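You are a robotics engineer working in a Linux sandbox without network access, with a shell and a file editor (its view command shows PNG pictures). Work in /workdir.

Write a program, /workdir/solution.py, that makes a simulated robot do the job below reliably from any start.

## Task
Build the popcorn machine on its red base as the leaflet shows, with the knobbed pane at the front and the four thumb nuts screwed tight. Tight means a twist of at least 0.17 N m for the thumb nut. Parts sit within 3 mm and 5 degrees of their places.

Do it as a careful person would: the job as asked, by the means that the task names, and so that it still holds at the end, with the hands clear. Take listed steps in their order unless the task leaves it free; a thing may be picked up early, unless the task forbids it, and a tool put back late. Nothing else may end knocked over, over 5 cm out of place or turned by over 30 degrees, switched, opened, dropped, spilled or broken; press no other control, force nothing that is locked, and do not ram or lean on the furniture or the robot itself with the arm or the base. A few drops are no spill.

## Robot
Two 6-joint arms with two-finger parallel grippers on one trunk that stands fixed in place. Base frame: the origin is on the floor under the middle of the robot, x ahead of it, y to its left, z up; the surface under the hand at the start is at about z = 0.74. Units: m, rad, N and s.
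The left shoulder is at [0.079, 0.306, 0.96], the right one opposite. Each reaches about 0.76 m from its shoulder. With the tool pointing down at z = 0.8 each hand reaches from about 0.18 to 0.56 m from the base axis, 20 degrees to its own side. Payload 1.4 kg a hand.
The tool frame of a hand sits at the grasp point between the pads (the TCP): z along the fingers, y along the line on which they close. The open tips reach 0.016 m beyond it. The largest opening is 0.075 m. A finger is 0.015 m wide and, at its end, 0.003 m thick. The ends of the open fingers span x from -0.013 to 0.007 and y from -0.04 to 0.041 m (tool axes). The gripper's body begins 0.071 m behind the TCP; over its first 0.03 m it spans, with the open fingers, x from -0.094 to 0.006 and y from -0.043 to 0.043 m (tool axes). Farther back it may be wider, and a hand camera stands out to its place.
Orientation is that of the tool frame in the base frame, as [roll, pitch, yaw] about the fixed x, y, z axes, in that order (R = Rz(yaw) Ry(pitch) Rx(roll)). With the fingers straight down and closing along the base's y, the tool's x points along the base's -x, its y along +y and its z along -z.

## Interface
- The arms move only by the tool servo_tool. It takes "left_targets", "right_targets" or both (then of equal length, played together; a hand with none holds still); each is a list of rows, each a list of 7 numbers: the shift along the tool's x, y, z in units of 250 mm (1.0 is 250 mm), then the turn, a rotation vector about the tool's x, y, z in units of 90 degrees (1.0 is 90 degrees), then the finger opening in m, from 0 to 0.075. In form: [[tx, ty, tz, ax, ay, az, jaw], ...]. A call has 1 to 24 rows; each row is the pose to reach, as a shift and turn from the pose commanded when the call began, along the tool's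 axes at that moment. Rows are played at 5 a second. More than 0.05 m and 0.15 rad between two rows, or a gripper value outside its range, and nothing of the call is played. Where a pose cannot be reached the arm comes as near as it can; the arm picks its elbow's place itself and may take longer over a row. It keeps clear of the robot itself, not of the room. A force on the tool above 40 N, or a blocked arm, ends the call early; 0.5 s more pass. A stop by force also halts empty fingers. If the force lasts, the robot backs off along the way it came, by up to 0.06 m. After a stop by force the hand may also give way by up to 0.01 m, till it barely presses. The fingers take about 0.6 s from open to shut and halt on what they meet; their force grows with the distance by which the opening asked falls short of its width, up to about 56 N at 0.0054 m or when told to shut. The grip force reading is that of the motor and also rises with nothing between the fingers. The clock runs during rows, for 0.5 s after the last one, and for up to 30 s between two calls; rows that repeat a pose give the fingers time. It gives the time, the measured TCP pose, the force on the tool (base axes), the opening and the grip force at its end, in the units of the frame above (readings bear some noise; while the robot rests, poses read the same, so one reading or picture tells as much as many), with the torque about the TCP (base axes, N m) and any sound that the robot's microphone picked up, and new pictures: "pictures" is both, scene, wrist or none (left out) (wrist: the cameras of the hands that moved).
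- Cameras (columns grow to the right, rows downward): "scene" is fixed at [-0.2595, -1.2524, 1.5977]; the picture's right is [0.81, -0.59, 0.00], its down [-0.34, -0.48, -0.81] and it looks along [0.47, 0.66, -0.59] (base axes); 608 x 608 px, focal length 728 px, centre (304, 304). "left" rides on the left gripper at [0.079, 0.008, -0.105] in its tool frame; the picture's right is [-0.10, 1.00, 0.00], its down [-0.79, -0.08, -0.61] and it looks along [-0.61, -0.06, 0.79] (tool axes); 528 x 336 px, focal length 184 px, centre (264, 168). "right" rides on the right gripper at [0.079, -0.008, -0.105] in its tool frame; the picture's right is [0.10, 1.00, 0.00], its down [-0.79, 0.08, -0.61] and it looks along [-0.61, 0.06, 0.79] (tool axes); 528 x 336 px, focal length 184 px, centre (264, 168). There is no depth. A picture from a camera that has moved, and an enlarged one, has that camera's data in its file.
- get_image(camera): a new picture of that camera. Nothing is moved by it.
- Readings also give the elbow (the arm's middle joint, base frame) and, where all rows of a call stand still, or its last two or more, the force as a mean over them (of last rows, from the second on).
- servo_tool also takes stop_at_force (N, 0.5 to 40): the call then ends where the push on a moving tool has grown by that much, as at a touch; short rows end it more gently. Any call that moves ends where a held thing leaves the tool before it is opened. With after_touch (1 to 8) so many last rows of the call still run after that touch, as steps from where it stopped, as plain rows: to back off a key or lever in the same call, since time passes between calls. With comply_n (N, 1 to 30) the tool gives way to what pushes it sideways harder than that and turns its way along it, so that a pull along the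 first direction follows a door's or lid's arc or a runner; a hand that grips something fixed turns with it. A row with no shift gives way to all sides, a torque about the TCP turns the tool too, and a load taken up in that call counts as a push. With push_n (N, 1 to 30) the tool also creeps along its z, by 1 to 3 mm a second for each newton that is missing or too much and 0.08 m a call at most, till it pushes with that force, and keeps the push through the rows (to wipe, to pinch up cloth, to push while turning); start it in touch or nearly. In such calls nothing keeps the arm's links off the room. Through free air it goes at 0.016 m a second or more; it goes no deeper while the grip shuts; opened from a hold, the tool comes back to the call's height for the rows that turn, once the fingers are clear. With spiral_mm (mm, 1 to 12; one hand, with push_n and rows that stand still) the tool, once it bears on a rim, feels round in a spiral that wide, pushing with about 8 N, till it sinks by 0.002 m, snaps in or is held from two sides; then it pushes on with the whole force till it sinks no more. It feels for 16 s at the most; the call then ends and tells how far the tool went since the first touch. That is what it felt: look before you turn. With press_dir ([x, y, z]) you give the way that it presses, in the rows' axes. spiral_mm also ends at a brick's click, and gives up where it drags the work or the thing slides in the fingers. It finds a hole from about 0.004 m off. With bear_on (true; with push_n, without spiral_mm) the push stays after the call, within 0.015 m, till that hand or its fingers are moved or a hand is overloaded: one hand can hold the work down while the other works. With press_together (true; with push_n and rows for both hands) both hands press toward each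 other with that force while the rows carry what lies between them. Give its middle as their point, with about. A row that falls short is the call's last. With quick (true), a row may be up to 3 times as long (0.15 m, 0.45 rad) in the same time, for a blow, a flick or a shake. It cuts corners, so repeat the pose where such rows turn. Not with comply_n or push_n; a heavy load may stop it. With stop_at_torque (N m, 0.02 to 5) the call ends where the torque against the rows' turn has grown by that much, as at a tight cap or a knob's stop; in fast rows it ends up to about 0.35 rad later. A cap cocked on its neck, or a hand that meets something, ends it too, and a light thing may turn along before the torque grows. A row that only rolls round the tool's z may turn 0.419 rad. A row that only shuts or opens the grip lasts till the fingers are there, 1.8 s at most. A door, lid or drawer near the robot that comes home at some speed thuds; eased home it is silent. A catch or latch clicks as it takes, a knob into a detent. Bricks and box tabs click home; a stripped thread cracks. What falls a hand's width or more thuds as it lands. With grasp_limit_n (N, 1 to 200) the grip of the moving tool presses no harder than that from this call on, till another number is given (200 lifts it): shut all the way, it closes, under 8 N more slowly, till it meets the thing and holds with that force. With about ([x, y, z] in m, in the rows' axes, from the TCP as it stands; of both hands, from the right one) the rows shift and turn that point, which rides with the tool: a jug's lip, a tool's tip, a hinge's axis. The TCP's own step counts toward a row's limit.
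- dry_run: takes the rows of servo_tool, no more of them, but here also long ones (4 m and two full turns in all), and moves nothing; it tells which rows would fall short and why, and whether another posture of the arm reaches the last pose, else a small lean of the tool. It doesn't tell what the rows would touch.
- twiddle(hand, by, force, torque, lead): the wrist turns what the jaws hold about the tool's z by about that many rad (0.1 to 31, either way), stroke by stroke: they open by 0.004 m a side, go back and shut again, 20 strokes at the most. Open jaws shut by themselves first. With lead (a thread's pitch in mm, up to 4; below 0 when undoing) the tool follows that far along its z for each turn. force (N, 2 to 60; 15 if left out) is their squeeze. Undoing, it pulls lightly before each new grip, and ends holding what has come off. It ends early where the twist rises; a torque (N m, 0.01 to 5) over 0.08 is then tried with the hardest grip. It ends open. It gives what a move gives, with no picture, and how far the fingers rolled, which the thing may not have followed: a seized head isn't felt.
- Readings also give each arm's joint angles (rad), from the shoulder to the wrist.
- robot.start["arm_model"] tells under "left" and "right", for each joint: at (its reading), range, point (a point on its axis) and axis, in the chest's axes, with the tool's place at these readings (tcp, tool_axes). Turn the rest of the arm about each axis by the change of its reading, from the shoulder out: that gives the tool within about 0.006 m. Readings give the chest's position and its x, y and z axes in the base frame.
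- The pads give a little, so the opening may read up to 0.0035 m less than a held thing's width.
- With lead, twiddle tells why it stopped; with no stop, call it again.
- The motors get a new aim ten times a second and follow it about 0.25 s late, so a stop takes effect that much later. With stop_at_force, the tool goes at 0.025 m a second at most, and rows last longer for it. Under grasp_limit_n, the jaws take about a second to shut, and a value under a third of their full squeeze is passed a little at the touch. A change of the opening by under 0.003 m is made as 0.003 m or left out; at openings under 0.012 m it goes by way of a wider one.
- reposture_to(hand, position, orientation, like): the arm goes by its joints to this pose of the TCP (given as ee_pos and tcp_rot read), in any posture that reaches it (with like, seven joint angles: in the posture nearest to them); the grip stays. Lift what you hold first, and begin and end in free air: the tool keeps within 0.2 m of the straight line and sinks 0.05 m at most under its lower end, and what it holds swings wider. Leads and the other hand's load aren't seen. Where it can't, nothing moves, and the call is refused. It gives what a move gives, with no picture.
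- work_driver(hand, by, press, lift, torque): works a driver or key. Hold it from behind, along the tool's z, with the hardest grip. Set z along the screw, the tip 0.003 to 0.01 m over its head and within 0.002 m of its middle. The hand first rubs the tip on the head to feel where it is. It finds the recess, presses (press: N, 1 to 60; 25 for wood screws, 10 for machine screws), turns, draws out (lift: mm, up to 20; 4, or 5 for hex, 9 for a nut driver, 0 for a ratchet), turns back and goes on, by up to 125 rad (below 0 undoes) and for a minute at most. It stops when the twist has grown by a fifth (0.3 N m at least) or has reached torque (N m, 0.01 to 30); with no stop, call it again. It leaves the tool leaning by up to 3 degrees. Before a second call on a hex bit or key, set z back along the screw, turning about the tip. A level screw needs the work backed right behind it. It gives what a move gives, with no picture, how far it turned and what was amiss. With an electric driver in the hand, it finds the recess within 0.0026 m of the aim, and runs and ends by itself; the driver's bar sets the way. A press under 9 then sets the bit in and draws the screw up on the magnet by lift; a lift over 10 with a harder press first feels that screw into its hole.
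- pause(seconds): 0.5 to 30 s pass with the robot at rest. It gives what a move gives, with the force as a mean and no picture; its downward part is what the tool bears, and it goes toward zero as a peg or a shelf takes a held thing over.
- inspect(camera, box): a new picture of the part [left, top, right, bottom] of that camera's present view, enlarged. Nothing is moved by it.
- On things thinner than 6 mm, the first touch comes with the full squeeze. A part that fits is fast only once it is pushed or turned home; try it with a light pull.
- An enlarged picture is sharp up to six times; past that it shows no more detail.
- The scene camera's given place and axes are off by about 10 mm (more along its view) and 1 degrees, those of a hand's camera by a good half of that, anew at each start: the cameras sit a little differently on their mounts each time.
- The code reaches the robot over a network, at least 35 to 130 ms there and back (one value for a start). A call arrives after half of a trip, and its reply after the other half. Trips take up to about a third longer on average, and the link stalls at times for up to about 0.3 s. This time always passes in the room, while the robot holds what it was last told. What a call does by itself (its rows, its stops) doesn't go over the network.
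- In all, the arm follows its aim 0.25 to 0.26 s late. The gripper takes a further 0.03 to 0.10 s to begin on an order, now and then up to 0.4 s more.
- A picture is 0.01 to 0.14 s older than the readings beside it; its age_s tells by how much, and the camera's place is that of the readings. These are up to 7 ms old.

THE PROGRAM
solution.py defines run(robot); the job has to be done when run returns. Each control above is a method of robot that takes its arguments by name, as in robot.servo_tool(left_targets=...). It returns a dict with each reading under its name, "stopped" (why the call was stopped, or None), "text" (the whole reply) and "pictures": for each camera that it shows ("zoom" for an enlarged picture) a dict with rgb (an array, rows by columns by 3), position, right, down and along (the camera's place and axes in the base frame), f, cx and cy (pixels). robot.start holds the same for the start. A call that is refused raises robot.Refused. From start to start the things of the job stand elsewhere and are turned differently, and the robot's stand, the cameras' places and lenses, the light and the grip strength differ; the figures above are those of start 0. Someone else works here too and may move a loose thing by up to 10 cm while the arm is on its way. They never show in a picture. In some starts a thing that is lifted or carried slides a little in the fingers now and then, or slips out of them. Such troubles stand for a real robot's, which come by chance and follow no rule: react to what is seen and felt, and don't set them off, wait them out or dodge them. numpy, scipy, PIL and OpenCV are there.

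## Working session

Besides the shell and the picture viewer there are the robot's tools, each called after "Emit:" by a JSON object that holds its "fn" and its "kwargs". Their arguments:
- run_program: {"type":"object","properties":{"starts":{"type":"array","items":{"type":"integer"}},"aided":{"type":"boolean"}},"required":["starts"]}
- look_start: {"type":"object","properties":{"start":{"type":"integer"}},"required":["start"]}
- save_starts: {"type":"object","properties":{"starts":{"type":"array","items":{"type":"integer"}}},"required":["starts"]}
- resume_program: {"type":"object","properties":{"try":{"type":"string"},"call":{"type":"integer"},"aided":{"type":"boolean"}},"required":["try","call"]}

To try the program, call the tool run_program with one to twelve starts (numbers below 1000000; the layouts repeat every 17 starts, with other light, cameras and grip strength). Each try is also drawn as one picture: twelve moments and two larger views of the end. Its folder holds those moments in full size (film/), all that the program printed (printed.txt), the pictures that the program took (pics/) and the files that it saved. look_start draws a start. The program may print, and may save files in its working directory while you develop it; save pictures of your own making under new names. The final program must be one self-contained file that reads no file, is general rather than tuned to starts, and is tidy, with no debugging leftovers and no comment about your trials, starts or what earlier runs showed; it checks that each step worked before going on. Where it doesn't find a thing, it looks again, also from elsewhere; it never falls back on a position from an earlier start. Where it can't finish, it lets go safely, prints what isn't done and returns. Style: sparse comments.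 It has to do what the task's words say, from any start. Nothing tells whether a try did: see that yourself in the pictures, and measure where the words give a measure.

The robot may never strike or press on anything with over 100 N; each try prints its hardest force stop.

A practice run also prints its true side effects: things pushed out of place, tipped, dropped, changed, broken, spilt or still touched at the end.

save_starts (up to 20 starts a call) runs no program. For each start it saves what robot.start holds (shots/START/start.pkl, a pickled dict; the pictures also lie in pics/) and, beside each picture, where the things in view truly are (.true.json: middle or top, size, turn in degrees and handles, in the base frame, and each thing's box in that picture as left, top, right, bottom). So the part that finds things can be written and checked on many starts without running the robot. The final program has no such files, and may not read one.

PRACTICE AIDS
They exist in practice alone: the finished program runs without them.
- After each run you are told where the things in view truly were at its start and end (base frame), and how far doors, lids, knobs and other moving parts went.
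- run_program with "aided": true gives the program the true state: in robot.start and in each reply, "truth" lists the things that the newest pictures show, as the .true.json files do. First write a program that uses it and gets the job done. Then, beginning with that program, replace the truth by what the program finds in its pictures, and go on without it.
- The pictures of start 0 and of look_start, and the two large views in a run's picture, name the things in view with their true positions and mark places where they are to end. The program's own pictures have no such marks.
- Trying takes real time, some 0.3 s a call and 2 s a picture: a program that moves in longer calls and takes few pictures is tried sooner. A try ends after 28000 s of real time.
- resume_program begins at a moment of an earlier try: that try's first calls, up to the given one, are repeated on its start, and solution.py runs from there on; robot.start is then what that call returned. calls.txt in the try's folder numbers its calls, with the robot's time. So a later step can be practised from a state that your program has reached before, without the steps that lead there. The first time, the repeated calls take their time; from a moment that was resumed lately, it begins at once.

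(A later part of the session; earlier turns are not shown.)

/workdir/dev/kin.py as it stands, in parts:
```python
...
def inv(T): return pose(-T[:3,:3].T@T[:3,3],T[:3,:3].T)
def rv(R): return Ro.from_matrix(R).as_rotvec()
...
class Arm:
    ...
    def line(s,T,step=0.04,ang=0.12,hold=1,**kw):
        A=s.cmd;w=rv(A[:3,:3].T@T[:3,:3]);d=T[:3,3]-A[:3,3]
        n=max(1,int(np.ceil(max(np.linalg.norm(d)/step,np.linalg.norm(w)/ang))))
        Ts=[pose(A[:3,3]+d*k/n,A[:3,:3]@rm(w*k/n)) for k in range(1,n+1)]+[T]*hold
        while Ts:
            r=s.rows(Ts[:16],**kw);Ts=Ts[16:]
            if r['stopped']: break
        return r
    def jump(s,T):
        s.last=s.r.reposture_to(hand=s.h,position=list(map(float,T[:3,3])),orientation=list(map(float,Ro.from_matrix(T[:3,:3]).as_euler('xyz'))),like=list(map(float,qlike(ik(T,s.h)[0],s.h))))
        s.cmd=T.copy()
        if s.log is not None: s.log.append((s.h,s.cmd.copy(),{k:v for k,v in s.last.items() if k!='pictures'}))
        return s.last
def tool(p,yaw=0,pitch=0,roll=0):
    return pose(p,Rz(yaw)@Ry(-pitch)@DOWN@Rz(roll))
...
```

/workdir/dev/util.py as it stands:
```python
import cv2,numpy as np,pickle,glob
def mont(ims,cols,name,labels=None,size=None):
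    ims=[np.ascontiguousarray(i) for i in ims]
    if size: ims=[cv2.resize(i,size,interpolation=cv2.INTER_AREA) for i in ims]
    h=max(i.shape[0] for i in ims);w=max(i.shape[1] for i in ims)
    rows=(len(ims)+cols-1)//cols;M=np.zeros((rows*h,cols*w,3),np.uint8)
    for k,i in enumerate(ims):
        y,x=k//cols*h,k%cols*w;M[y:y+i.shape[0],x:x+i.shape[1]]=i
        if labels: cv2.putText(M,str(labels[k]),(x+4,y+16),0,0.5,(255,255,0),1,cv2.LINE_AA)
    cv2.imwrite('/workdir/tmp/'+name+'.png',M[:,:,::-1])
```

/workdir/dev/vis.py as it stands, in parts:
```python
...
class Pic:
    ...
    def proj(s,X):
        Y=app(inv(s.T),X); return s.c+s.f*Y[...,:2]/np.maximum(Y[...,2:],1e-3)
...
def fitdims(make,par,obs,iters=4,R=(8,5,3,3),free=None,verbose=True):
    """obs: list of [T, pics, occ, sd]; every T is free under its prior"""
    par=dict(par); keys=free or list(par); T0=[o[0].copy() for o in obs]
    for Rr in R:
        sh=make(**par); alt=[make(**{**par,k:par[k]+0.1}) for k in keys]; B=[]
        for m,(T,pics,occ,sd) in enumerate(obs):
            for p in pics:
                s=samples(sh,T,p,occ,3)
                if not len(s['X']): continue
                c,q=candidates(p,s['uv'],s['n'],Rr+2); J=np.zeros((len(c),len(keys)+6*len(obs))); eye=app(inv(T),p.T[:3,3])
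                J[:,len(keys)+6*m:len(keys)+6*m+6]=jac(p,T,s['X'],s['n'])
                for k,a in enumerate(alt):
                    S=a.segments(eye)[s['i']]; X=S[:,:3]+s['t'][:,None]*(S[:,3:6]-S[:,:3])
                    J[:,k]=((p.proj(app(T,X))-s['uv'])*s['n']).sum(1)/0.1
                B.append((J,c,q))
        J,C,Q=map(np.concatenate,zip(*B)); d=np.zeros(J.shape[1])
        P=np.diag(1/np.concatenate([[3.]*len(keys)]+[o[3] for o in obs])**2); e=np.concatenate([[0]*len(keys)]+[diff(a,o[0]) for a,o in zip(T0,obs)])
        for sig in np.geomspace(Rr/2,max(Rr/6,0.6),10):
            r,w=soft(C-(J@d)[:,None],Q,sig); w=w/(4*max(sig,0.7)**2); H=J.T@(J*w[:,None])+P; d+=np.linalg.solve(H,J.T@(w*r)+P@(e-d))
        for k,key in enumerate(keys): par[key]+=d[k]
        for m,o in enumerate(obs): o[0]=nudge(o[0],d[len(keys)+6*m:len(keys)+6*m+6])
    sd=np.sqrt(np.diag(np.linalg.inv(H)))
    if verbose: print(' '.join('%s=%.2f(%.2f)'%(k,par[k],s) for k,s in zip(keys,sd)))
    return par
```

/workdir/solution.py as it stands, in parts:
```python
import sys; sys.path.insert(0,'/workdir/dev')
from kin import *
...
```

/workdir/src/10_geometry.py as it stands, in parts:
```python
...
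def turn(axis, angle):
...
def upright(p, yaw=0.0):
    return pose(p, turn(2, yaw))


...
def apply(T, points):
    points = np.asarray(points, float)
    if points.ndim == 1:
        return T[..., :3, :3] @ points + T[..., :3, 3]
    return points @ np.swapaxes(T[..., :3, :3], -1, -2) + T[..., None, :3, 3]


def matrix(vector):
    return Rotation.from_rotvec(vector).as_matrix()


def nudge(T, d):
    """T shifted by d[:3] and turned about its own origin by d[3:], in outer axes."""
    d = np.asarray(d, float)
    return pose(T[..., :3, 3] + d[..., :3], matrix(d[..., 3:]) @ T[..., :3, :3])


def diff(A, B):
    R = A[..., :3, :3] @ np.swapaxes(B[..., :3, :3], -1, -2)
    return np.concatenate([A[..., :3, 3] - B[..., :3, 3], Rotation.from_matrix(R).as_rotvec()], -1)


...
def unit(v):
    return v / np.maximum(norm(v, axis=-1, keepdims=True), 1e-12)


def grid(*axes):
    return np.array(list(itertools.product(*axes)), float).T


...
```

View /workdir/tmp/a.png

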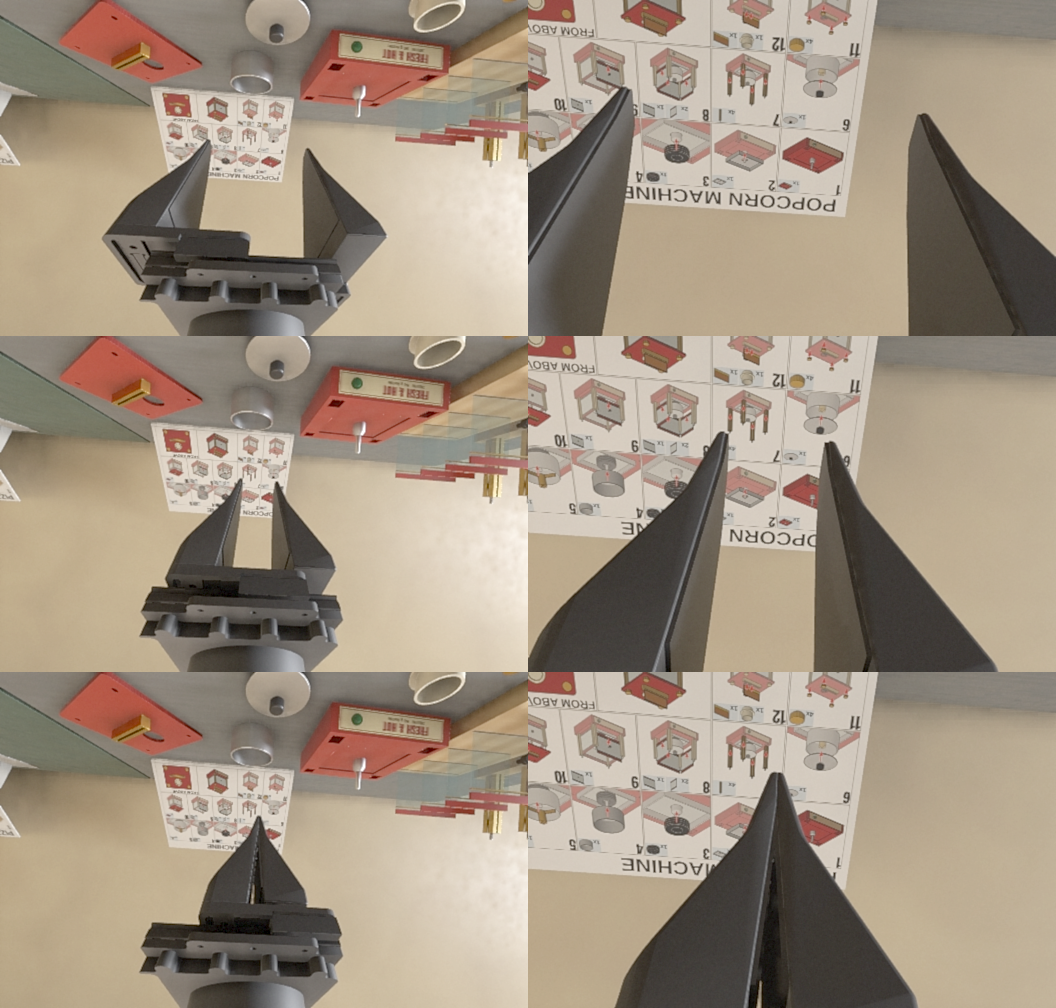

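```bash
cd /workdir; cat > src/20_shapes.py <<'E'
# ---------------------------------------------------------------- shapes (sizes in mm)

class Shape:
    """Edges and coloured spots to look for, and convex solids that hide and obstruct."""

    def __init__(self, period=0.0):
        self.period = period
        self.lines = np.zeros((0, 2, 3))
        self.cones = np.zeros((0, 6))
        self.spots = np.zeros((0, 4))
        self.solids = np.zeros((0, 14, 4))
        self.opaque = np.zeros(0, bool)
        self.hull = np.zeros((0, 3))

    def path(self, points, closed=False):
        points = np.asarray(points, float) * MM
        pairs = np.stack([points, np.roll(points, -1, 0)], 1)
        self.lines = np.concatenate([self.lines, pairs if closed else pairs[:-1]])
        return self

    def rect(self, a, b, z, at=(0, 0)):
        return self.path(np.c_[CORNERS * (a / 2, b / 2) + at, [z] * 4], True)

    def ring(self, d, z, at=(0, 0)):
        return self.path(turn(2, np.arange(48) * PI / 24) @ (d * 0.5007, 0, z) + (*at, 0), True)

    def solid(self, planes, points, opaque=True):
        planes = np.resize(np.asarray(planes, float), (14, 4)) * (1, 1, 1, MM)
        self.solids = np.concatenate([self.solids, [planes / norm(planes[:, :3], axis=1, keepdims=True)]])
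        self.opaque = np.append(self.opaque, opaque)
        self.hull = np.concatenate([self.hull, np.asarray(points) * MM])
        return self

    def block(self, a, b, z0, z1, at=(0, 0), opaque=True):
        low, high = np.array([at[0] - a / 2, at[1] - b / 2, z0]), np.array([at[0] + a / 2, at[1] + b / 2, z1])
        points = grid(*(np.linspace(l, h, 2 + int((h - l) / 25)) for l, h in zip(low, high))).T
        return self.solid(np.r_[np.c_[np.eye(3), high], np.c_[-np.eye(3), -low]], points, opaque)

    def box(self, a, b, z0, z1, at=(0, 0)):
        for x, y in CORNERS * (a / 2, b / 2) + at:
            self.path([(x, y, z0), (x, y, z1)])
        return self.block(a, b, z0, z1, at).rect(a, b, z0, at).rect(a, b, z1, at)

    def outline(self, d0, z0, d1, z1, at=(0, 0)):
        self.cones = np.r_[self.cones, [np.array([*at, d0 / 2, z0, d1 / 2, z1]) * MM]]
        return self

    def drum(self, d0, z0, d1, z1, at=(0, 0)):
        ways, slope = turn(2, np.arange(12) * PI / 6) @ X, (d0 - d1) * 0.48 / (z1 - z0)
        sides = np.c_[ways + slope * Z, ways[:, :2] @ at + d0 * 0.48 + slope * z0]
        points = np.r_[ways * d0 / 2 + (*at, z0), ways * d1 / 2 + (*at, z1)]
        return self.solid(np.r_[sides, [(0, 0, 1, z1), (0, 0, -1, -z0)]], points)

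    def cone(self, d0, z0, d1, z1, at=(0, 0)):
        return self.outline(d0, z0, d1, z1, at).drum(d0, z0, d1, z1, at)

    def tube(self, d, wall, z0, z1):
        stave = Shape().block(wall * 0.5, (d - wall) * 0.2, z0, z1 - 0.3, (d / 2 - wall * 0.62, 0))
        for k in range(16):
            self.add(stave, upright((0, 0, 0), k * PI / 8))
        return self

    def paint(self, colour, points):
        points = np.reshape(points, (-1, 3)) * MM
        self.spots = np.r_[self.spots, np.c_[points, [COLOURS.index(colour)] * len(points)]]
        return self

    def add(self, other, T=np.eye(4), edges=True):
        normals = other.solids[..., :3] @ T[:3, :3].T
        solids = np.concatenate([normals, other.solids[..., 3:] + normals @ T[:3, 3:]], -1)
        self.solids, self.opaque = np.r_[self.solids, solids], np.r_[self.opaque, other.opaque]
        self.hull = np.r_[self.hull, apply(T, other.hull)]
        if edges:
            cones = other.cones + np.array([0, 0, 0, 1, 0, 1]) * T[2, 3]
            cones[:, :2] = cones[:, :2] @ T[:2, :2].T + T[:2, 3]
            self.cones, self.lines = np.r_[self.cones, cones], np.r_[self.lines, apply(T, other.lines)]
            self.spots = np.r_[self.spots, np.c_[apply(T, other.spots[:, :3]), other.spots[:, 3]]]
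        return self

    def segments(self, eye):
        x, y, r0, z0, r1, z1 = self.cones.T
        ratio = (r0 + (r1 - r0) * (eye[2] - z0) / (z1 - z0)) / np.hypot(eye[0] - x, eye[1] - y)
        out = [self.lines]
        for way in (-1, 1):
            a = np.arctan2(eye[1] - y, eye[0] - x) + way * np.arccos(np.clip(ratio, -1, 1))
            ends = [np.c_[x + r * np.cos(a), y + r * np.sin(a), z] for r, z in ((r0, z0), (r1, z1))]
            out.append(np.stack([ends[0], np.where(abs(ratio)[:, None] < 1, ends[1], ends[0])], 1))
        return np.concatenate(out)

    def hides(self, points, eye, grow):
        solids = self.solids[self.opaque]
        room = solids[..., 3:] + grow - solids[..., :3] @ points.T
        rate = solids[..., :3] @ (eye - points).T
        reach = room / np.where(abs(rate) < 1e-9, 1e-9, rate)
        enter, leave = np.where(rate <= -1e-9, reach, 0).max(1), np.where(rate > -1e-9, reach, 1).min(1)
        return (np.maximum(enter, 0) < np.minimum(leave, 1)).any(0)

    def distance(self, points):
        return (self.solids[..., :3] @ points.T - self.solids[..., 3:]).max(1).min(0)


COLOURS = ('red', 'gold', 'black', 'cream', 'steel')
SOCKETS = CORNERS * (80, 65)


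def circle(d, z, count=8, at=(0, 0)):
    return turn(2, np.arange(count) * 2 * PI / count) @ (d / 2, 0, z) + (*at, 0)


def base_shape(a=196, b=166, socket=20.4, ra=130, rb=100, top=54, boss=22, z1=12, z2=19, d3=12, pin=8, la=170, l0=40, l1=6):
    shape = Shape(2 * PI).block(a, b, -50, -4).rect(a, b, 0).rect(ra, rb, 0)
    for (i, j), at in zip(CORNERS, SOCKETS):
        shape.rect(socket, socket, 0, at).path([(i * a / 2, j * b / 2, 0), (i * a / 2, j * b / 2, -44)])
        if i == j:
            shape.block(a, 33, -4, 0, (0, j * 66.5)).block(33, b, -4, 0, (i * 81.5, 0))
    shape.cone(boss, -2, boss, z1).cone(boss, z1, d3, z2).cone(pin, z2, pin, top - 4).cone(pin, top - 3, 4, top)
    shape.path([(-la / 2, -83.3, -l0), (-la / 2, -83.3, -l1), (la / 2, -83.3, -l1), (la / 2, -83.3, -l0)])
    shape.paint('cream', grid((-75, 30, 78), [-83.4], (-11, -35)).T).paint('red', grid((-70, -35, 0, 35, 70), [83.1], [-20]).T)
    return shape.paint('red', grid((-50, -17, 17, 50), (-66, 66), [0]).T).paint('red', grid((-82, 82), (-30, 0, 30), [0]).T)


def pan_shape(a=128, b=98, h=20, ia=122, ib=92, hole=25, floor=2.5):
    shape = Shape(PI).rect(a, b, h).rect(ia, ib, h).rect(a, b, 0).ring(hole, floor).block(a, b, 0, floor)
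    for i, j in CORNERS:
        shape.path([(i * a / 2, j * b / 2, 0), (i * a / 2, j * b / 2, h)])
        if i == j:
            shape.block(3, b, 0, h, (i * (a - 3) / 2, 0)).block(a, 3, 0, h, (0, j * (b - 3) / 2))
    return shape.paint('steel', grid((-40, 40), (-25, 0, 25), [floor]).T)


def heater_shape(d=50, h=22, hole=23, coil=52):
    shape = Shape().drum(d, 0, d, h).outline(coil, 4, coil, 18).ring(d, h).ring(hole, h).ring(d, 0)
    return shape.paint('black', circle(37, h))


def pot_shape(d=88, h=48, inner=82, hole=9, floor=3):
    shape = Shape().ring(d, h).ring(inner, h).ring(hole, floor).drum(d, 0, d, floor).outline(d, 5, d, h)
    return shape.tube(d, 3, 0, h).paint('steel', circle(50, floor)).paint('steel', circle(d, 25))


def stirrer_shape(d=18, h=34, bore=9, r=36, t=3, z0=1, z1=8):
    shape = Shape(2 * PI / 3).cone(d, 0, d, h).ring(d, h).ring(bore, h).paint('gold', circle(13.5, h, 6))
    blade = Shape().box(r - 9, t, z0, z1, ((r + 9) / 2, 0)).paint('gold', grid((15, 23, 31), [0], [z1]).T)
    for k in range(3):
        shape.add(blade, upright((0, 0, 0), k * 2 * PI / 3))
    return shape.paint('gold', circle(d, 18, 6))


def lid_shape(d=92, z=7, knob=21.5, h=31, z0=14, kt=18):
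    shape = Shape().ring(d, z).drum(d, z - 2, d, z).drum(d, z, knob, z0).cone(knob, z0, knob, h - 2).ring(knob, z0).ring(kt, h)
    return shape.paint('black', circle(9, h, 6)).paint('black', circle(knob, 22, 6)).paint('steel', circle(70, z + 3))


def roof_shape(a=202, b=172, t=8, hole=8, cup=42, cy=36, ha=118, hb=16, hy=-10, h=28, sa=111, sb=5):
    shape = Shape(2 * PI).block(a, b, 0, t).ring(cup, t, (0, cy))
    for z, i in itertools.product((0, t), (-1, 1)):
        shape.path([(i * a / 2, 9 - b / 2, z), (i * a / 2, b / 2 - 9, z)])
        shape.path([(9 - a / 2, i * b / 2, z), (a / 2 - 9, i * b / 2, z)])
    for at in SOCKETS:
        shape.ring(hole, t, at)
    shape.box(ha, hb, t, h, (0, hy)).rect(sa, sb, h, (0, hy)).paint('gold', grid((-45, -15, 15, 45), (hy - 5, hy + 5), [h]).T)
    return shape.paint('red', grid((-85, -45, 45, 85), (-75, -45, 45, 75), [t]).T)


def post_shape(a=20, h=157, groove=4.3, deep=5, top=174, stud=6):
    face = Shape()
    edge = [(a / 2, groove / 2), (a / 2, a / 2), (groove / 2, a / 2)]
    for x, y in edge:
        face.path([(x, y, 0), (x, y, h)])
    face.path([(*p, h) for p in [(a / 2 - deep, groove / 2)] + edge + [(groove / 2, a / 2 - deep)]])
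    face.path([(*p, 0) for p in edge]).paint('gold', grid([a / 2], (-6, 6), (60, 100, 140)).T)
    shape = Shape(PI / 2).block(a, a, 0, h).cone(stud, h, stud, top - 2).ring(stud - 2, top)
    for k in range(4):
        shape.add(face, upright((0, 0, 0), k * PI / 2))
    return shape.paint('gold', circle(18, h, 4) @ turn(2, PI / 4))


def pane_shape(a, knob=False, t=3, h=129, strip=12):
    shape = Shape(2 * PI if knob else PI).box(a, t, h - strip, h).block(a, t, 0, h, opaque=False)
    shape.path([(-a / 2, 0, h - strip), (-a / 2, 0, 0), (a / 2, 0, 0), (a / 2, 0, h - strip)])
    if knob:
        shape.block(16, 12, 55, 75, (0, -7.5))
    return shape.paint('red', grid(np.linspace(5 - a / 2, a / 2 - 5, 6), (-t / 2, t / 2), [h - strip / 2]).T)


def sign_shape(a=110, t=4, h=62):
    return Shape(2 * PI).box(a, t, 0, h).paint('gold', grid((-45, -15, 15, 45), (-t / 2, t / 2), [h - 4]).T)


def nut_shape(d=24, h=12):
    return Shape().cone(d, 0, d, h).ring(d, 0).ring(d, h).paint('gold', circle(14, h, 6))


def cup_shape(d=41, h=42, inner=35, flange=52, f0=16, f1=19, foot=38):
    shape = Shape().cone(d, f1, d, h).ring(d, h).ring(inner, h).drum(flange, f0, flange, f1).ring(flange, f1).ring(flange, f0)
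    return shape.cone(foot, 0, d, f0).ring(foot, 0).paint('cream', circle(38, h)).paint('cream', circle(d, 32))


def finger_edges(jaw, t0=1.2, t1=2.2, t2=4, t3=6, t4=8, t5=14, t6=21, x0=-5, x1=-17, x2=-28, x3=-45, g2=0, g3=1.5, xt=5):
    shape = Shape()
    for way in (-1, 1):
        outer = [(x1 * 0 + xt, 0, 16), (xt, t0, 16), (7, t1, 13.5), (7, t2, 3), (7, t3, -5), (7, t4, -12), (7, t5, -28), (7, t6, -45)]
        inner = [(x0, 0, 16), (x1, 0, 3), (x2, g2, -8), (x3, g3, -25)]
        for points in [outer] + [inner] * (jaw > 0.015):
            shape.path((np.array(points) + Y * jaw / 2 / MM) * (1, way, 1))
    return shape


def hand_solids(jaw):
    shape = Shape().block(100, 88, -86, -57, (-44, 0)).drum(60, -195, 60, -86, (-44, 0))
    for way in (-1, 1):
        inner = jaw / 2 / MM
        for slope, width in ((0.17, 5.5), (0.38, 4.0)):
            planes = [(1, 0, 0, 7), (0, 0, 1, 16), (0, 0, -1, 62), (-1, 0, 1, 22), (-1, 0, 0, 94),
                      (0, -way, 0, -inner), (0, way, slope, inner + width)]
            shape.solid(planes, [(0, way * inner, 0)])
    return shape


def hand_balls(jaw, side):
    """Spheres (x, y, z, radius) that fill the hand, in the tool frame."""
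    balls = []
    for z, r in ((14.5, 1.5), (9, 2), (2, 2.5), (-7, 3.5), (-17, 5), (-29, 7.5), (-43, 10.5), (-55, 12)):
        back = max(z - 22 - max(0, -z - 25), -94) + r
        for x in np.linspace(7 - r, back, int((7 - r - back) / max(2 * r, 7)) + 2):
            balls += [(x, way * (jaw / 2 / MM + r), z, r) for way in (-1, 1)]
    balls += [(x, y, -72, 16) for x in (-81, -56, -31, -7) for y in (-30, 0, 30)]
    balls += [(-44, 0, z, 32) for z in (-100, -130, -165)] + [(-84, 0, -92, 14)]
    balls += [(x, 8 * side, -106, 10) for x in (0, 20, 40, 60)] + [(87, 8 * side, -110, 23)]
    return np.array(balls) * MM


E
cat > src/30_vision.py <<'E'
# ---------------------------------------------------------------- pictures

class Picture:
    """A hand camera's picture, with what is known of the hand that took it."""

    def __init__(self, data, arm):
        self.rgb, self.f, self.arm = data['rgb'], data['f'], arm
        self.centre = np.array([data['cx'], data['cy']]) - 0.5
        self.size = np.array(self.rgb.shape[1::-1])
        self.q, self.jaw = arm.q.copy(), arm.gap
        self.smooth = cv2.GaussianBlur(self.rgb.astype(np.float32), (0, 0), 0.7)
        self.place()

    def place(self):
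        self.tool = self.arm.pose(self.q)
        self.T = self.tool @ self.arm.mount

    def project(self, points):
        local = apply(inv(self.T), points)
        return self.centre + self.f * local[..., :2] / np.maximum(local[..., 2:], MM)

    def ray(self, pixel):
        return unit(self.T[:3, :3] @ np.r_[(pixel - self.centre) / self.f, 1])

    def shows(self, points, screens=()):
        pixels = self.project(points)
        seen = (pixels > 3).all(1) & (pixels < self.size - 4).all(1)
        for shape, T, grow in screens:
            back = inv(T)
            seen[seen] = ~shape.hides(apply(back, points[seen]), apply(back, self.T[:3, 3]), grow)
        return seen

    def sample(self, pixels):
        pixels = pixels.astype(np.float32)
        return cv2.remap(self.smooth, pixels[..., 0], pixels[..., 1], cv2.INTER_LINEAR, borderMode=cv2.BORDER_REPLICATE)


def edge_points(shape, T, picture, screens, spacing=5):
    """Visible points on the shape's edges: places, pixels and the edges' normals in the picture."""
    ends = apply(T, shape.segments(apply(inv(T), picture.T[:3, 3])))
    pixels = picture.project(ends)
    along = pixels[:, 1] - pixels[:, 0]
    ahead = (apply(inv(picture.T), ends)[..., 2] > 0.01).all(1)
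    counts = np.minimum(norm(along, axis=1), 3000) * ahead / spacing
    total = np.r_[0, np.cumsum(counts)]
    marks = np.arange(0.5, total[-1])
    index = np.searchsorted(total, marks) - 1
    share = ((marks - total[index]) / counts[index])[:, None]
    points = ends[index, 0] + share * (ends[index, 1] - ends[index, 0])
    seen = picture.shows(points, [(shape, T, -0.12 * MM), *screens])
    along = unit(along[index[seen]])
    return points[seen], picture.project(points[seen]), np.c_[-along[:, 1], along[:, 0]]


def edge_candidates(picture, pixels, normals, reach):
    """Offsets and strengths of the picture's edges across each model edge."""
    steps = np.arange(-reach - 1, reach + 2)
    across = pixels[:, None] + steps[:, None] * normals[:, None]
    along = np.c_[normals[:, 1], -normals[:, 0]][:, None]
    profile = sum(picture.sample(across + k * along) for k in (-1.5, 0, 1.5)) / 3
    slope = norm(profile[:, 2:] - profile[:, :-2], axis=2) / 2
    before, here, after = slope[:, :-2], slope[:, 1:-1], slope[:, 2:]
    peaks = np.where((here > before) & (here >= after), here, 0)
    offsets = steps[2:-2] + 0.5 * (before - after) / np.minimum(before + after - 2 * here, -1e-6)
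    best = np.argsort(-peaks, 1)[:, :6]
    peaks = np.take_along_axis(peaks, best, 1)
    return np.take_along_axis(offsets, best, 1).clip(-reach, reach), peaks ** 2 / (peaks ** 2 + 25) * (1 + peaks / 100)


def edge_jacobian(picture, T, points, normals):
    local = apply(inv(picture.T), points)
    depth = local[:, 2:]
    rate = np.c_[normals, -(normals * local[:, :2]).sum(1, keepdims=True) / depth] * picture.f / depth @ picture.T[:3, :3].T
    return np.c_[rate, np.cross(points - T[:3, 3], rate)]


def soft_match(misses, strengths, sigma):
    weights = strengths * np.exp(-0.5 * (misses / sigma) ** 2)
    total = weights.sum(1)
    return (weights * misses).sum(1) / (total + 1e-9), total / (total + 0.25) / (4 * max(sigma, 0.7) ** 2)


def refine(views, T, prior, spread, reaches=(12, 5, 3)):
    """Fit a pose to the edges in views of (shape, picture, screens); gives pose, score and information."""
    stiffness = np.linalg.inv(spread) if np.ndim(spread) == 2 else np.diag(np.asarray(spread, float) ** -2)
    for reach in reaches:
        found = []
        for shape, picture, screens in views:
            points, pixels, normals = edge_points(shape, T, picture, screens)
            if len(points):
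                found.append((edge_jacobian(picture, T, points, normals), *edge_candidates(picture, pixels, normals, reach + 2)))
        if not found:
            return T, 0.0, stiffness
        J, offsets, strengths = map(np.concatenate, zip(*found))
        step, home = np.zeros(6), diff(prior, T)
        for sigma in np.geomspace(reach / 2, max(reach / 6, 0.6), 8):
            miss, weight = soft_match(offsets - (J @ step)[:, None], strengths, sigma)
            information = J.T @ (J * weight[:, None]) + stiffness
            step += np.linalg.solve(information, J.T @ (weight * miss) + stiffness @ (home - step))
        T = nudge(T, step)
    hits = (strengths.clip(0, 1) * np.exp(-0.5 * ((offsets - (J @ step)[:, None]) / 0.8) ** 2)).max(1)
    return T, hits.sum() / (len(hits) + 5), information


def edge_field(image, blur):
    """Edge directions as doubled angles, nearly free of contrast."""
    gx, gy = cv2.Sobel(image, -1, 1, 0) / 8, cv2.Sobel(image, -1, 0, 1) / 8
    xx, xy, yy = (gx * gx).sum(2), (gx * gy).sum(2), (gy * gy).sum(2)
    return cv2.GaussianBlur(np.dstack([xx - yy, 2 * xy]) / (xx + yy + 60)[..., None], (0, 0), blur)


def doubled(normals):
    return np.c_[normals[:, 0] ** 2 - normals[:, 1] ** 2, 2 * normals[:, 0] * normals[:, 1]].astype(np.float32)


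def peaks_of(response, count, window):
    response = response.astype(np.float32)
    rows, columns = np.nonzero(response == cv2.dilate(response, np.ones((window, window))))
    best = np.argsort(-response[rows, columns])[:count]
    return np.c_[columns[best], rows[best]]


def shifted(view, T, spread, reach, count=3):
    """Poses near T at which the shape's edges, slid across the picture, fit best."""
    shape, picture, screens = view
    points, pixels, normals = edge_points(shape, T, picture, screens)
    if len(points) < 8:
        return []
    field = np.pad(edge_field(picture.smooth, 2), ((reach, reach), (reach, reach), (0, 0)))
    side = 2 * reach + 1
    response = sum(field[v:v + side, u:u + side] @ n for (u, v), n in zip(pixels.round().astype(int), doubled(normals)))
    J = edge_jacobian(picture, T, points, normals)
    stiffness = np.linalg.inv(spread) if np.ndim(spread) == 2 else np.diag(np.asarray(spread, float) ** -2)
    solve = np.linalg.solve(J.T @ J / len(J) + stiffness * 4, J.T @ normals / len(J))
    return [nudge(T, solve @ (peak - reach)) for peak in peaks_of(response, count, 7)]


def fit(views, prior, spread, reach=40):
    starts = shifted(views[0], prior, spread, reach) + [prior]
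    return max((refine(views, T, prior, spread) for T in starts), key=lambda result: result[1])


E
cat > dev/load.py <<'E'
import glob,sys,pickle
sys.path.insert(0,'/workdir/dev')
for _f in sorted(glob.glob('/workdir/src/*.py')): exec(compile(open(_f).read(),_f,'exec'))
np.set_printoptions(precision=3,suppress=True,linewidth=200)
from util import mont
import inspect as _insp
def defaults(f): return {k:v.default for k,v in _insp.signature(f).parameters.items() if v.default is not _insp._empty and not isinstance(v.default,bool)}
def draw(views,T,z=1,gamma=1):
    shape,pic,screens=views
    im=cv2.resize(np.uint8((pic.rgb/255.)**gamma*255),None,fx=z,fy=z,interpolation=cv2.INTER_CUBIC)
    for u,v in edge_points(shape,T,pic,screens,5)[1]: cv2.circle(im,(int(((u+.5)*z-.5)*16),int(((v+.5)*z-.5)*16)),9,(0,255,255),-1,cv2.LINE_AA,4)
    return im
def fitdims(make,par,obs,R=(8,5,3,3),free=None,sd=3.):
    """obs: [T, [(kwargs,picture,screens)], spread]"""
    par=dict(par);keys=free or list(par);T0=[o[0].copy() for o in obs];n=len(keys)
    for reach in R:
        B=[];cache={}
        for m,(T,views,spread) in enumerate(obs):
            for kw,p,sc in views:
                key=str(kw)
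                if key not in cache: cache[key]=[make(**kw,**par)]+[make(**kw,**{**par,k:par[k]+.1}) for k in keys]
                sh,*alt=cache[key];pts,px,nr=edge_points(sh,T,p,sc,3)
                if not len(pts): continue
                eye=apply(inv(T),p.T[:3,3]);S=sh.segments(eye);L=apply(inv(T),pts);D=S[:,1]-S[:,0]
                t=np.clip(((L[:,None]-S[:,0])*D).sum(2)/((D*D).sum(1)+1e-18),0,1);i=norm(S[:,0]+t[...,None]*D-L[:,None],axis=2).argmin(1);t=t[np.arange(len(i)),i][:,None]
                J=np.zeros((len(pts),n+6*len(obs)));J[:,n+6*m:n+6*m+6]=edge_jacobian(p,T,pts,nr)
                for k,a in enumerate(alt):
                    A=a.segments(eye)[i];J[:,k]=((p.project(apply(T,A[:,0]+t*(A[:,1]-A[:,0])))-px)*nr).sum(1)/.1
                B.append((J,*edge_candidates(p,px,nr,reach+2)))
        J,C,Q=map(np.concatenate,zip(*B));d=np.zeros(J.shape[1])
        P=np.diag(np.concatenate([[sd]*n]+[o[2] for o in obs])**-2.);e=np.concatenate([[0]*n]+[diff(a,o[0]) for a,o in zip(T0,obs)])
        for sig in np.geomspace(reach/2,max(reach/6,.6),10):
            r,w=soft_match(C-(J@d)[:,None],Q,sig);H=J.T@(J*w[:,None])+P;d+=np.linalg.solve(H,J.T@(w*r)+P@(e-d))
        for k,key in enumerate(keys): par[key]+=d[k]
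        for m,o in enumerate(obs): o[0]=nudge(o[0],d[n+6*m:n+6*m+6])
    s=np.sqrt(np.diag(np.linalg.inv(H)))
    print(', '.join('%s=%.2f(%.2f)'%(k,par[k],x) for k,x in zip(keys,s)))
    return par
E
cat > dev/t8.py <<'E'
from load import *
o,log=pickle.load(open('../runs/006_start6/pics.pkl','rb'))
R=Rotation.from_matrix(np.c_[[.1,1,0],[-.79,.08,-.61],[-.61,.06,.79]]).as_matrix()
class A:
    q=np.zeros(6);mount=pose((.079,-.008,-.105),R)@pose(np.array([3.5,4.5,-3.1])*MM,matrix([.007,.002,0]))
    def pose(s,q): return np.eye(4)
views=[]
for k in('jaw0.075','jaw0.05','jaw0.025','jaw0'):
    a=A();a.gap=o[k][2];views.append((dict(jaw=a.gap),Picture(o[k][1],a),()))
par=defaults(finger_edges)
V=lambda:[(finger_edges(**kw,**par),p,s) for kw,p,s in views]
sp=[.006]*3+[.01]*3
T,sc,H=fit(V(),np.eye(4),sp,60);print(diff(T,np.eye(4))*1000,sc)
obs=[[T,views,sp]]
par=fitdims(finger_edges,par,obs,(12,12,8,8,5,3,3));T=obs[0][0]
T,sc,H=refine(V(),T,np.eye(4),sp);print(diff(T,np.eye(4))*1000,sc,np.sqrt(np.diag(np.linalg.inv(H)))*1000)
mont([draw(v,T,1.3,.6) for v in V()],2,'a')
E
cd dev; python t8.py
```

```text
[  0.111  -0.784  -3.499   0.413 -19.047   3.307] 0.4214491560035832
t0=1.11(2.90), t1=1.93(0.15), t2=3.46(0.11), t3=4.98(0.10), t4=5.74(0.12), t5=12.00(0.19), t6=19.00(0.24), x0=-6.73(0.67), x1=-18.65(0.46), x2=-29.26(0.91), x3=-45.27(1.49), g2=0.72(0.14), g3=1.75(0.24), xt=5.54(0.25)
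[  0.654  -0.821  -0.571  -1.525 -21.009  -0.629] 0.7291339702552492 [0.068 0.035 0.135 0.92  1.894 1.206]
```

View /workdir/tmp/a.png

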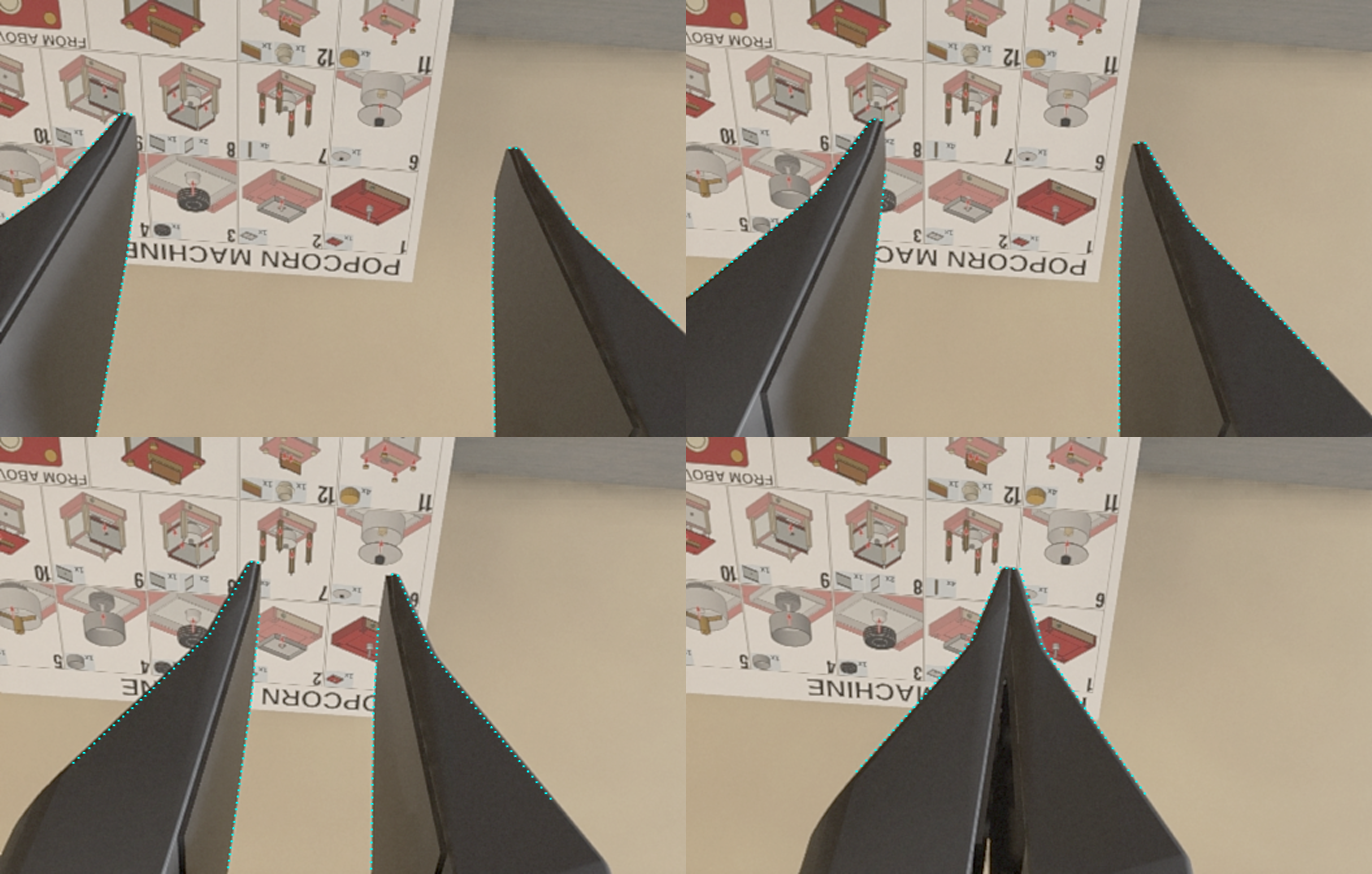

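```bash
cd /workdir
python - <<'E'
import sys;sys.path.insert(0,'dev')
import pickle,numpy as np
from vis import *
from util import *
ims=[]
for k in(0,3,10,16):
    p=Pic(pickle.load(open('shots/%d/start.pkl'%k,'rb'))['pictures']['scene'])
    x,y=np.meshgrid(np.arange(.4,-.3,-.002),np.arange(.6,-.6,-.002),indexing='ij')
    uv=p.proj(np.stack([x,y,0*x+.893],-1)).astype(np.float32);im=np.uint8((cv2.remap(p.rgb,uv[...,0],uv[...,1],cv2.INTER_CUBIC)/255.)**.6*255)
    im[::50,::4]=(0,255,255);im[::4,::50]=(0,255,255);ims.append(im)
mont(ims,2,'a')
E
```

```text
(no output)
```

View /workdir/tmp/a.png

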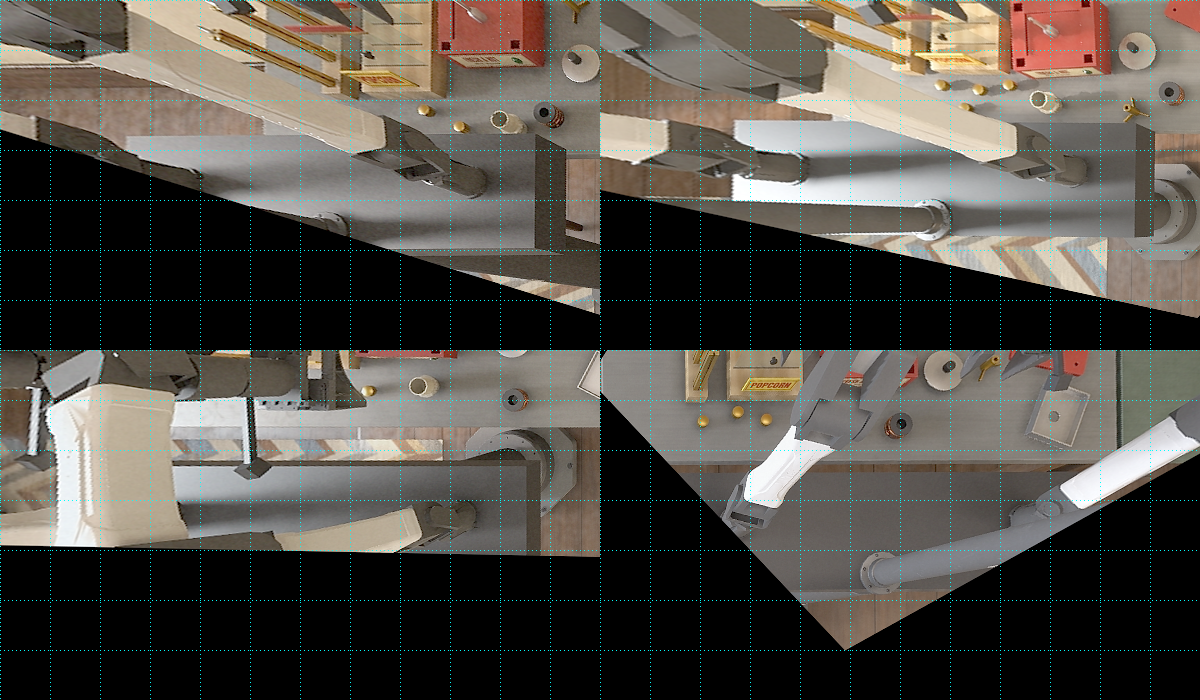

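```bash
cd /workdir; cat > solution.py <<'E'
import sys; sys.path.insert(0,'/workdir/dev')
from kin import *
def run(robot):
    L,R=Arm(robot,'left'),Arm(robot,'right');h='right'
    def dry(a,Ts):
        rows=[[*map(float,(inv(a.cmd)@T)[:3,3]/0.25),*map(float,rv((inv(a.cmd)@T)[:3,:3])/(np.pi/2)),.075] for T in Ts]
        r=robot.dry_run(**{a.h+'_targets':rows});print({k:v for k,v in r.items() if k not in('pictures','text') and 'left_' not in k and 'right_' not in k and 'chest' not in k},r['text'][:900],'\n')
    R.jump(tool((.12,-.06,.99),np.pi/2,0.0))
    print(R.last['text'][:100])
    dry(R,[tool((.12,-.06,.97-.005*k),np.pi/2,0.0) for k in range(24)])
    R.jump(tool((.27,-.1,.93),np.pi/2,0.0))
    dry(R,[tool((.27,-.1,.85),np.pi/2,0.0)]+[tool((.27-.005*k,-.1,.85),np.pi/2,0.0) for k in range(23)])
    R.jump(tool((.3,-.3,.9),0,0.0))
    # commanded pose after a force stop
    r=R.line(tool((.3,-.3,.80),0,0));print(R.T()[:3,3])
    r=R.line(tool((.3,-.3,.70),0,0),step=.01,stop_at_force=8);print(r['text'][:600])
    R.rows([R.cmd]*3);print('still',R.T()[:3,3])
    R.rows([pose((0,0,.03))@R.cmd]*3);print('up 30',R.T()[:3,3])
    R.rows([pose((0,0,.03))@R.cmd]*3);print('up 60',R.T()[:3,3])
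    try: R.jump(R.T());print('resync',R.T()[:3,3],R.last['time'])
    except robot.Refused as e: print(e)
    # commanded pose after falling short
    R.jump(tool((.44,-.3,.9),0,0));print(R.T()[:3,3])
    r=R.line(tool((.60,-.3,.9),0,0));print(r['stopped'],r['text'][:500],[k for k in r])
    r=R.line(tool((.44,-.3,.9),0,0));print(R.T())
E

```

```text
(no output)
```

Emit:
{"fn": "run_program", "kwargs": {"starts": [13]}}

```text
start 13: the program ran to its end; ended at 17 s after 14 calls; force stops 0; side effects: none; picture: runs/010_start13/film.png
truly, at the start (base frame, m): popcorn machine base middle [0.544, -0.102, 0.792], turned 9.0 degrees; steel pan middle [0.312, -0.499, 0.75], turned -50.0 degrees; heater ring middle [0.32, -0.176, 0.751], turned -118.0 degrees; popping pot middle [0.605, -0.274, 0.764], turned 96.0 degrees; brass stirrer middle [0.307, -0.302, 0.757], turned 28.0 degrees; popping pot lid middle [0.479, -0.295, 0.755], turned -94.0 degrees; corner post middle [0.39, 0.255, 0.833], turned -90.0 degrees; corner post middle [0.45, 0.255, 0.833], turned -90.0 degrees; corner post middle [0.51, 0.255, 0.833], turned -90.0 degrees; corner post middle [0.57, 0.255, 0.833], turned -90.0 degrees; wide pane middle [0.58, 0.1, 0.809], turned -90.0 degrees; narrow pane middle [0.53, 0.1, 0.809], turned -90.0 degrees; narrow pane middle [0.48, 0.1, 0.809], turned -90.0 degrees; serving pane middle [0.424, 0.1, 0.809], turned -90.0 degrees; machine roof middle [0.54, -0.525, 0.754], turned 133.0 degrees; popcorn sign middle [0.38, 0.1, 0.784], turned -90.0 degrees
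truly, at the end (base frame, m): popcorn machine base middle [0.544, -0.102, 0.792], turned 9.0 degrees; steel pan middle [0.312, -0.499, 0.75], turned -50.0 degrees; heater ring middle [0.32, -0.176, 0.751], turned -118.0 degrees; popping pot middle [0.605, -0.274, 0.764], turned 96.0 degrees; brass stirrer middle [0.307, -0.302, 0.757], turned 28.0 degrees; popping pot lid middle [0.479, -0.295, 0.755], turned -94.0 degrees; corner post middle [0.39, 0.255, 0.833], turned -90.0 degrees; corner post middle [0.45, 0.255, 0.833], turned -90.0 degrees; corner post middle [0.51, 0.255, 0.833], turned -90.0 degrees; corner post middle [0.57, 0.255, 0.833], turned -90.0 degrees; wide pane middle [0.58, 0.1, 0.809], turned -90.0 degrees; narrow pane middle [0.53, 0.1, 0.809], turned -90.0 degrees; narrow pane middle [0.48, 0.1, 0.809], turned -90.0 degrees; serving pane middle [0.424, 0.1, 0.809], turned -90.0 degrees; machine roof middle [0.54, -0.525, 0.754], turned 133.0 degrees; popcorn sign middle [0.38, 0.1, 0.784], turned -90.0 degrees
ight hand would fall short: row 21, 22, 23, 24 (row 21: the arm would meet the robot's body; short by 0.005 m and 0.0 rad; no clear posture reaches the last pose from here) 

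{'stopped': None, 'right hand would fall short': "row 15, 16, 17, 18, 19, 20, 21, 22, 23, 24 (row 15: the arm would meet the robot's body; short by 0.003 m and 0.0 rad; no clear posture reaches the last pose from here)"} right hand would fall short: row 15, 16, 17, 18, 19, 20, 21, 22, 23, 24 (row 15: the arm would meet the robot's body; short by 0.003 m and 0.0 rad; no clear posture reaches the last pose from here) 

[ 0.305  -0.2988  0.8038]
time: 8.2
left_ee_pos: [0.3143, 0.1075, 0.9779]
left_tcp_rot: [-3.133, 0.0, 3.135]
left_ft_force: [-0.7, 0.2, 0.1]
left_ft_torque: [0.01, 0.02, -0.01]
left_finger_gap: 0.075
left_grip_force: 0.1
left_joint angles: [0.571, 0.316, 0.0, 1.466, 1.354, 1.564, 0.562]
left_elbow: [0.1461, 0.2451, 1.2109]
right_ee_pos: [0.3005, -0.2997, 0.7655]
right_tcp_rot: [-3.136, 0.002, -3.138]
right_ft_force: [-1.7, -0.2, 0.8]
right_ft_torque: [-0.04, -0.07, -0.03]
right_finger_gap: 0.075
right_grip_force: 0.1
right_joint angles: [0.003, 0.412, 0.0, 2.29, 0.436, 1.576, 0.0]
right_elbow: [0.1861, -0.2991, 1.2021]
still [ 0.3005 -0.2998  0.7655]
up 30 [ 0.2959 -0.3003  0.7884]
up 60 [ 0.2971 -0.3007  0.8195]
resync [ 0.2972 -0.3005  0.8193] 12.7
[ 0.4393 -0.3007  0.9012]
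None time: 15.1
left_ee_pos: [0.3143, 0.1075, 0.9779]
left_tcp_rot: [-3.133, 0.0, 3.135]
left_ft_force: [0.1, -0.1, -0.6]
left_ft_torque: [0.03, 0.01, 0.0]
left_finger_gap: 0.075
left_grip_force: 0.0
left_joint angles: [0.571, 0.316, 0.0, 1.466, 1.354, 1.564, 0.562]
left_elbow: [0.1461, 0.2451, 1.2109]
right_ee_pos: [0.5146, -0.3019, 0.9009]
right_tcp_rot: [-3.136, 0.012, -3.14]
right_ft_force: [-12.6, -0.2, -2.7]
right_ft_torque: [-0.01, -0.08, 0.04]
right_finger_gap: 0.075
right_grip_force: 0.1
rig ['stopped', 'text', 'time', 'left_ee_pos', 'left_tcp_rot', 'left_ft_force', 'left_ft_torque', 'left_finger_gap', 'left_grip_force', 'left_joint angles', 'left_elbow', 'right_ee_pos', 'right_tcp_rot', 'right_ft_force', 'right_ft_torque', 'right_finger_gap', 'right_grip_force', 'right_joint angles', 'right_elbow', 'right hand out of reach, approached as far as the arm can', "right joints allow a turn about the tool's z of", 'chest position', 'chest axes', 'pictures']
[[-1.     -0.0016 -0.009   0.3554]
 [-0.0016  1.     -0.0046 -0.3011]
 [ 0.009  -0.0046 -0.9999  0.8954]
 [ 0.      0.      0.      1.    ]]
```

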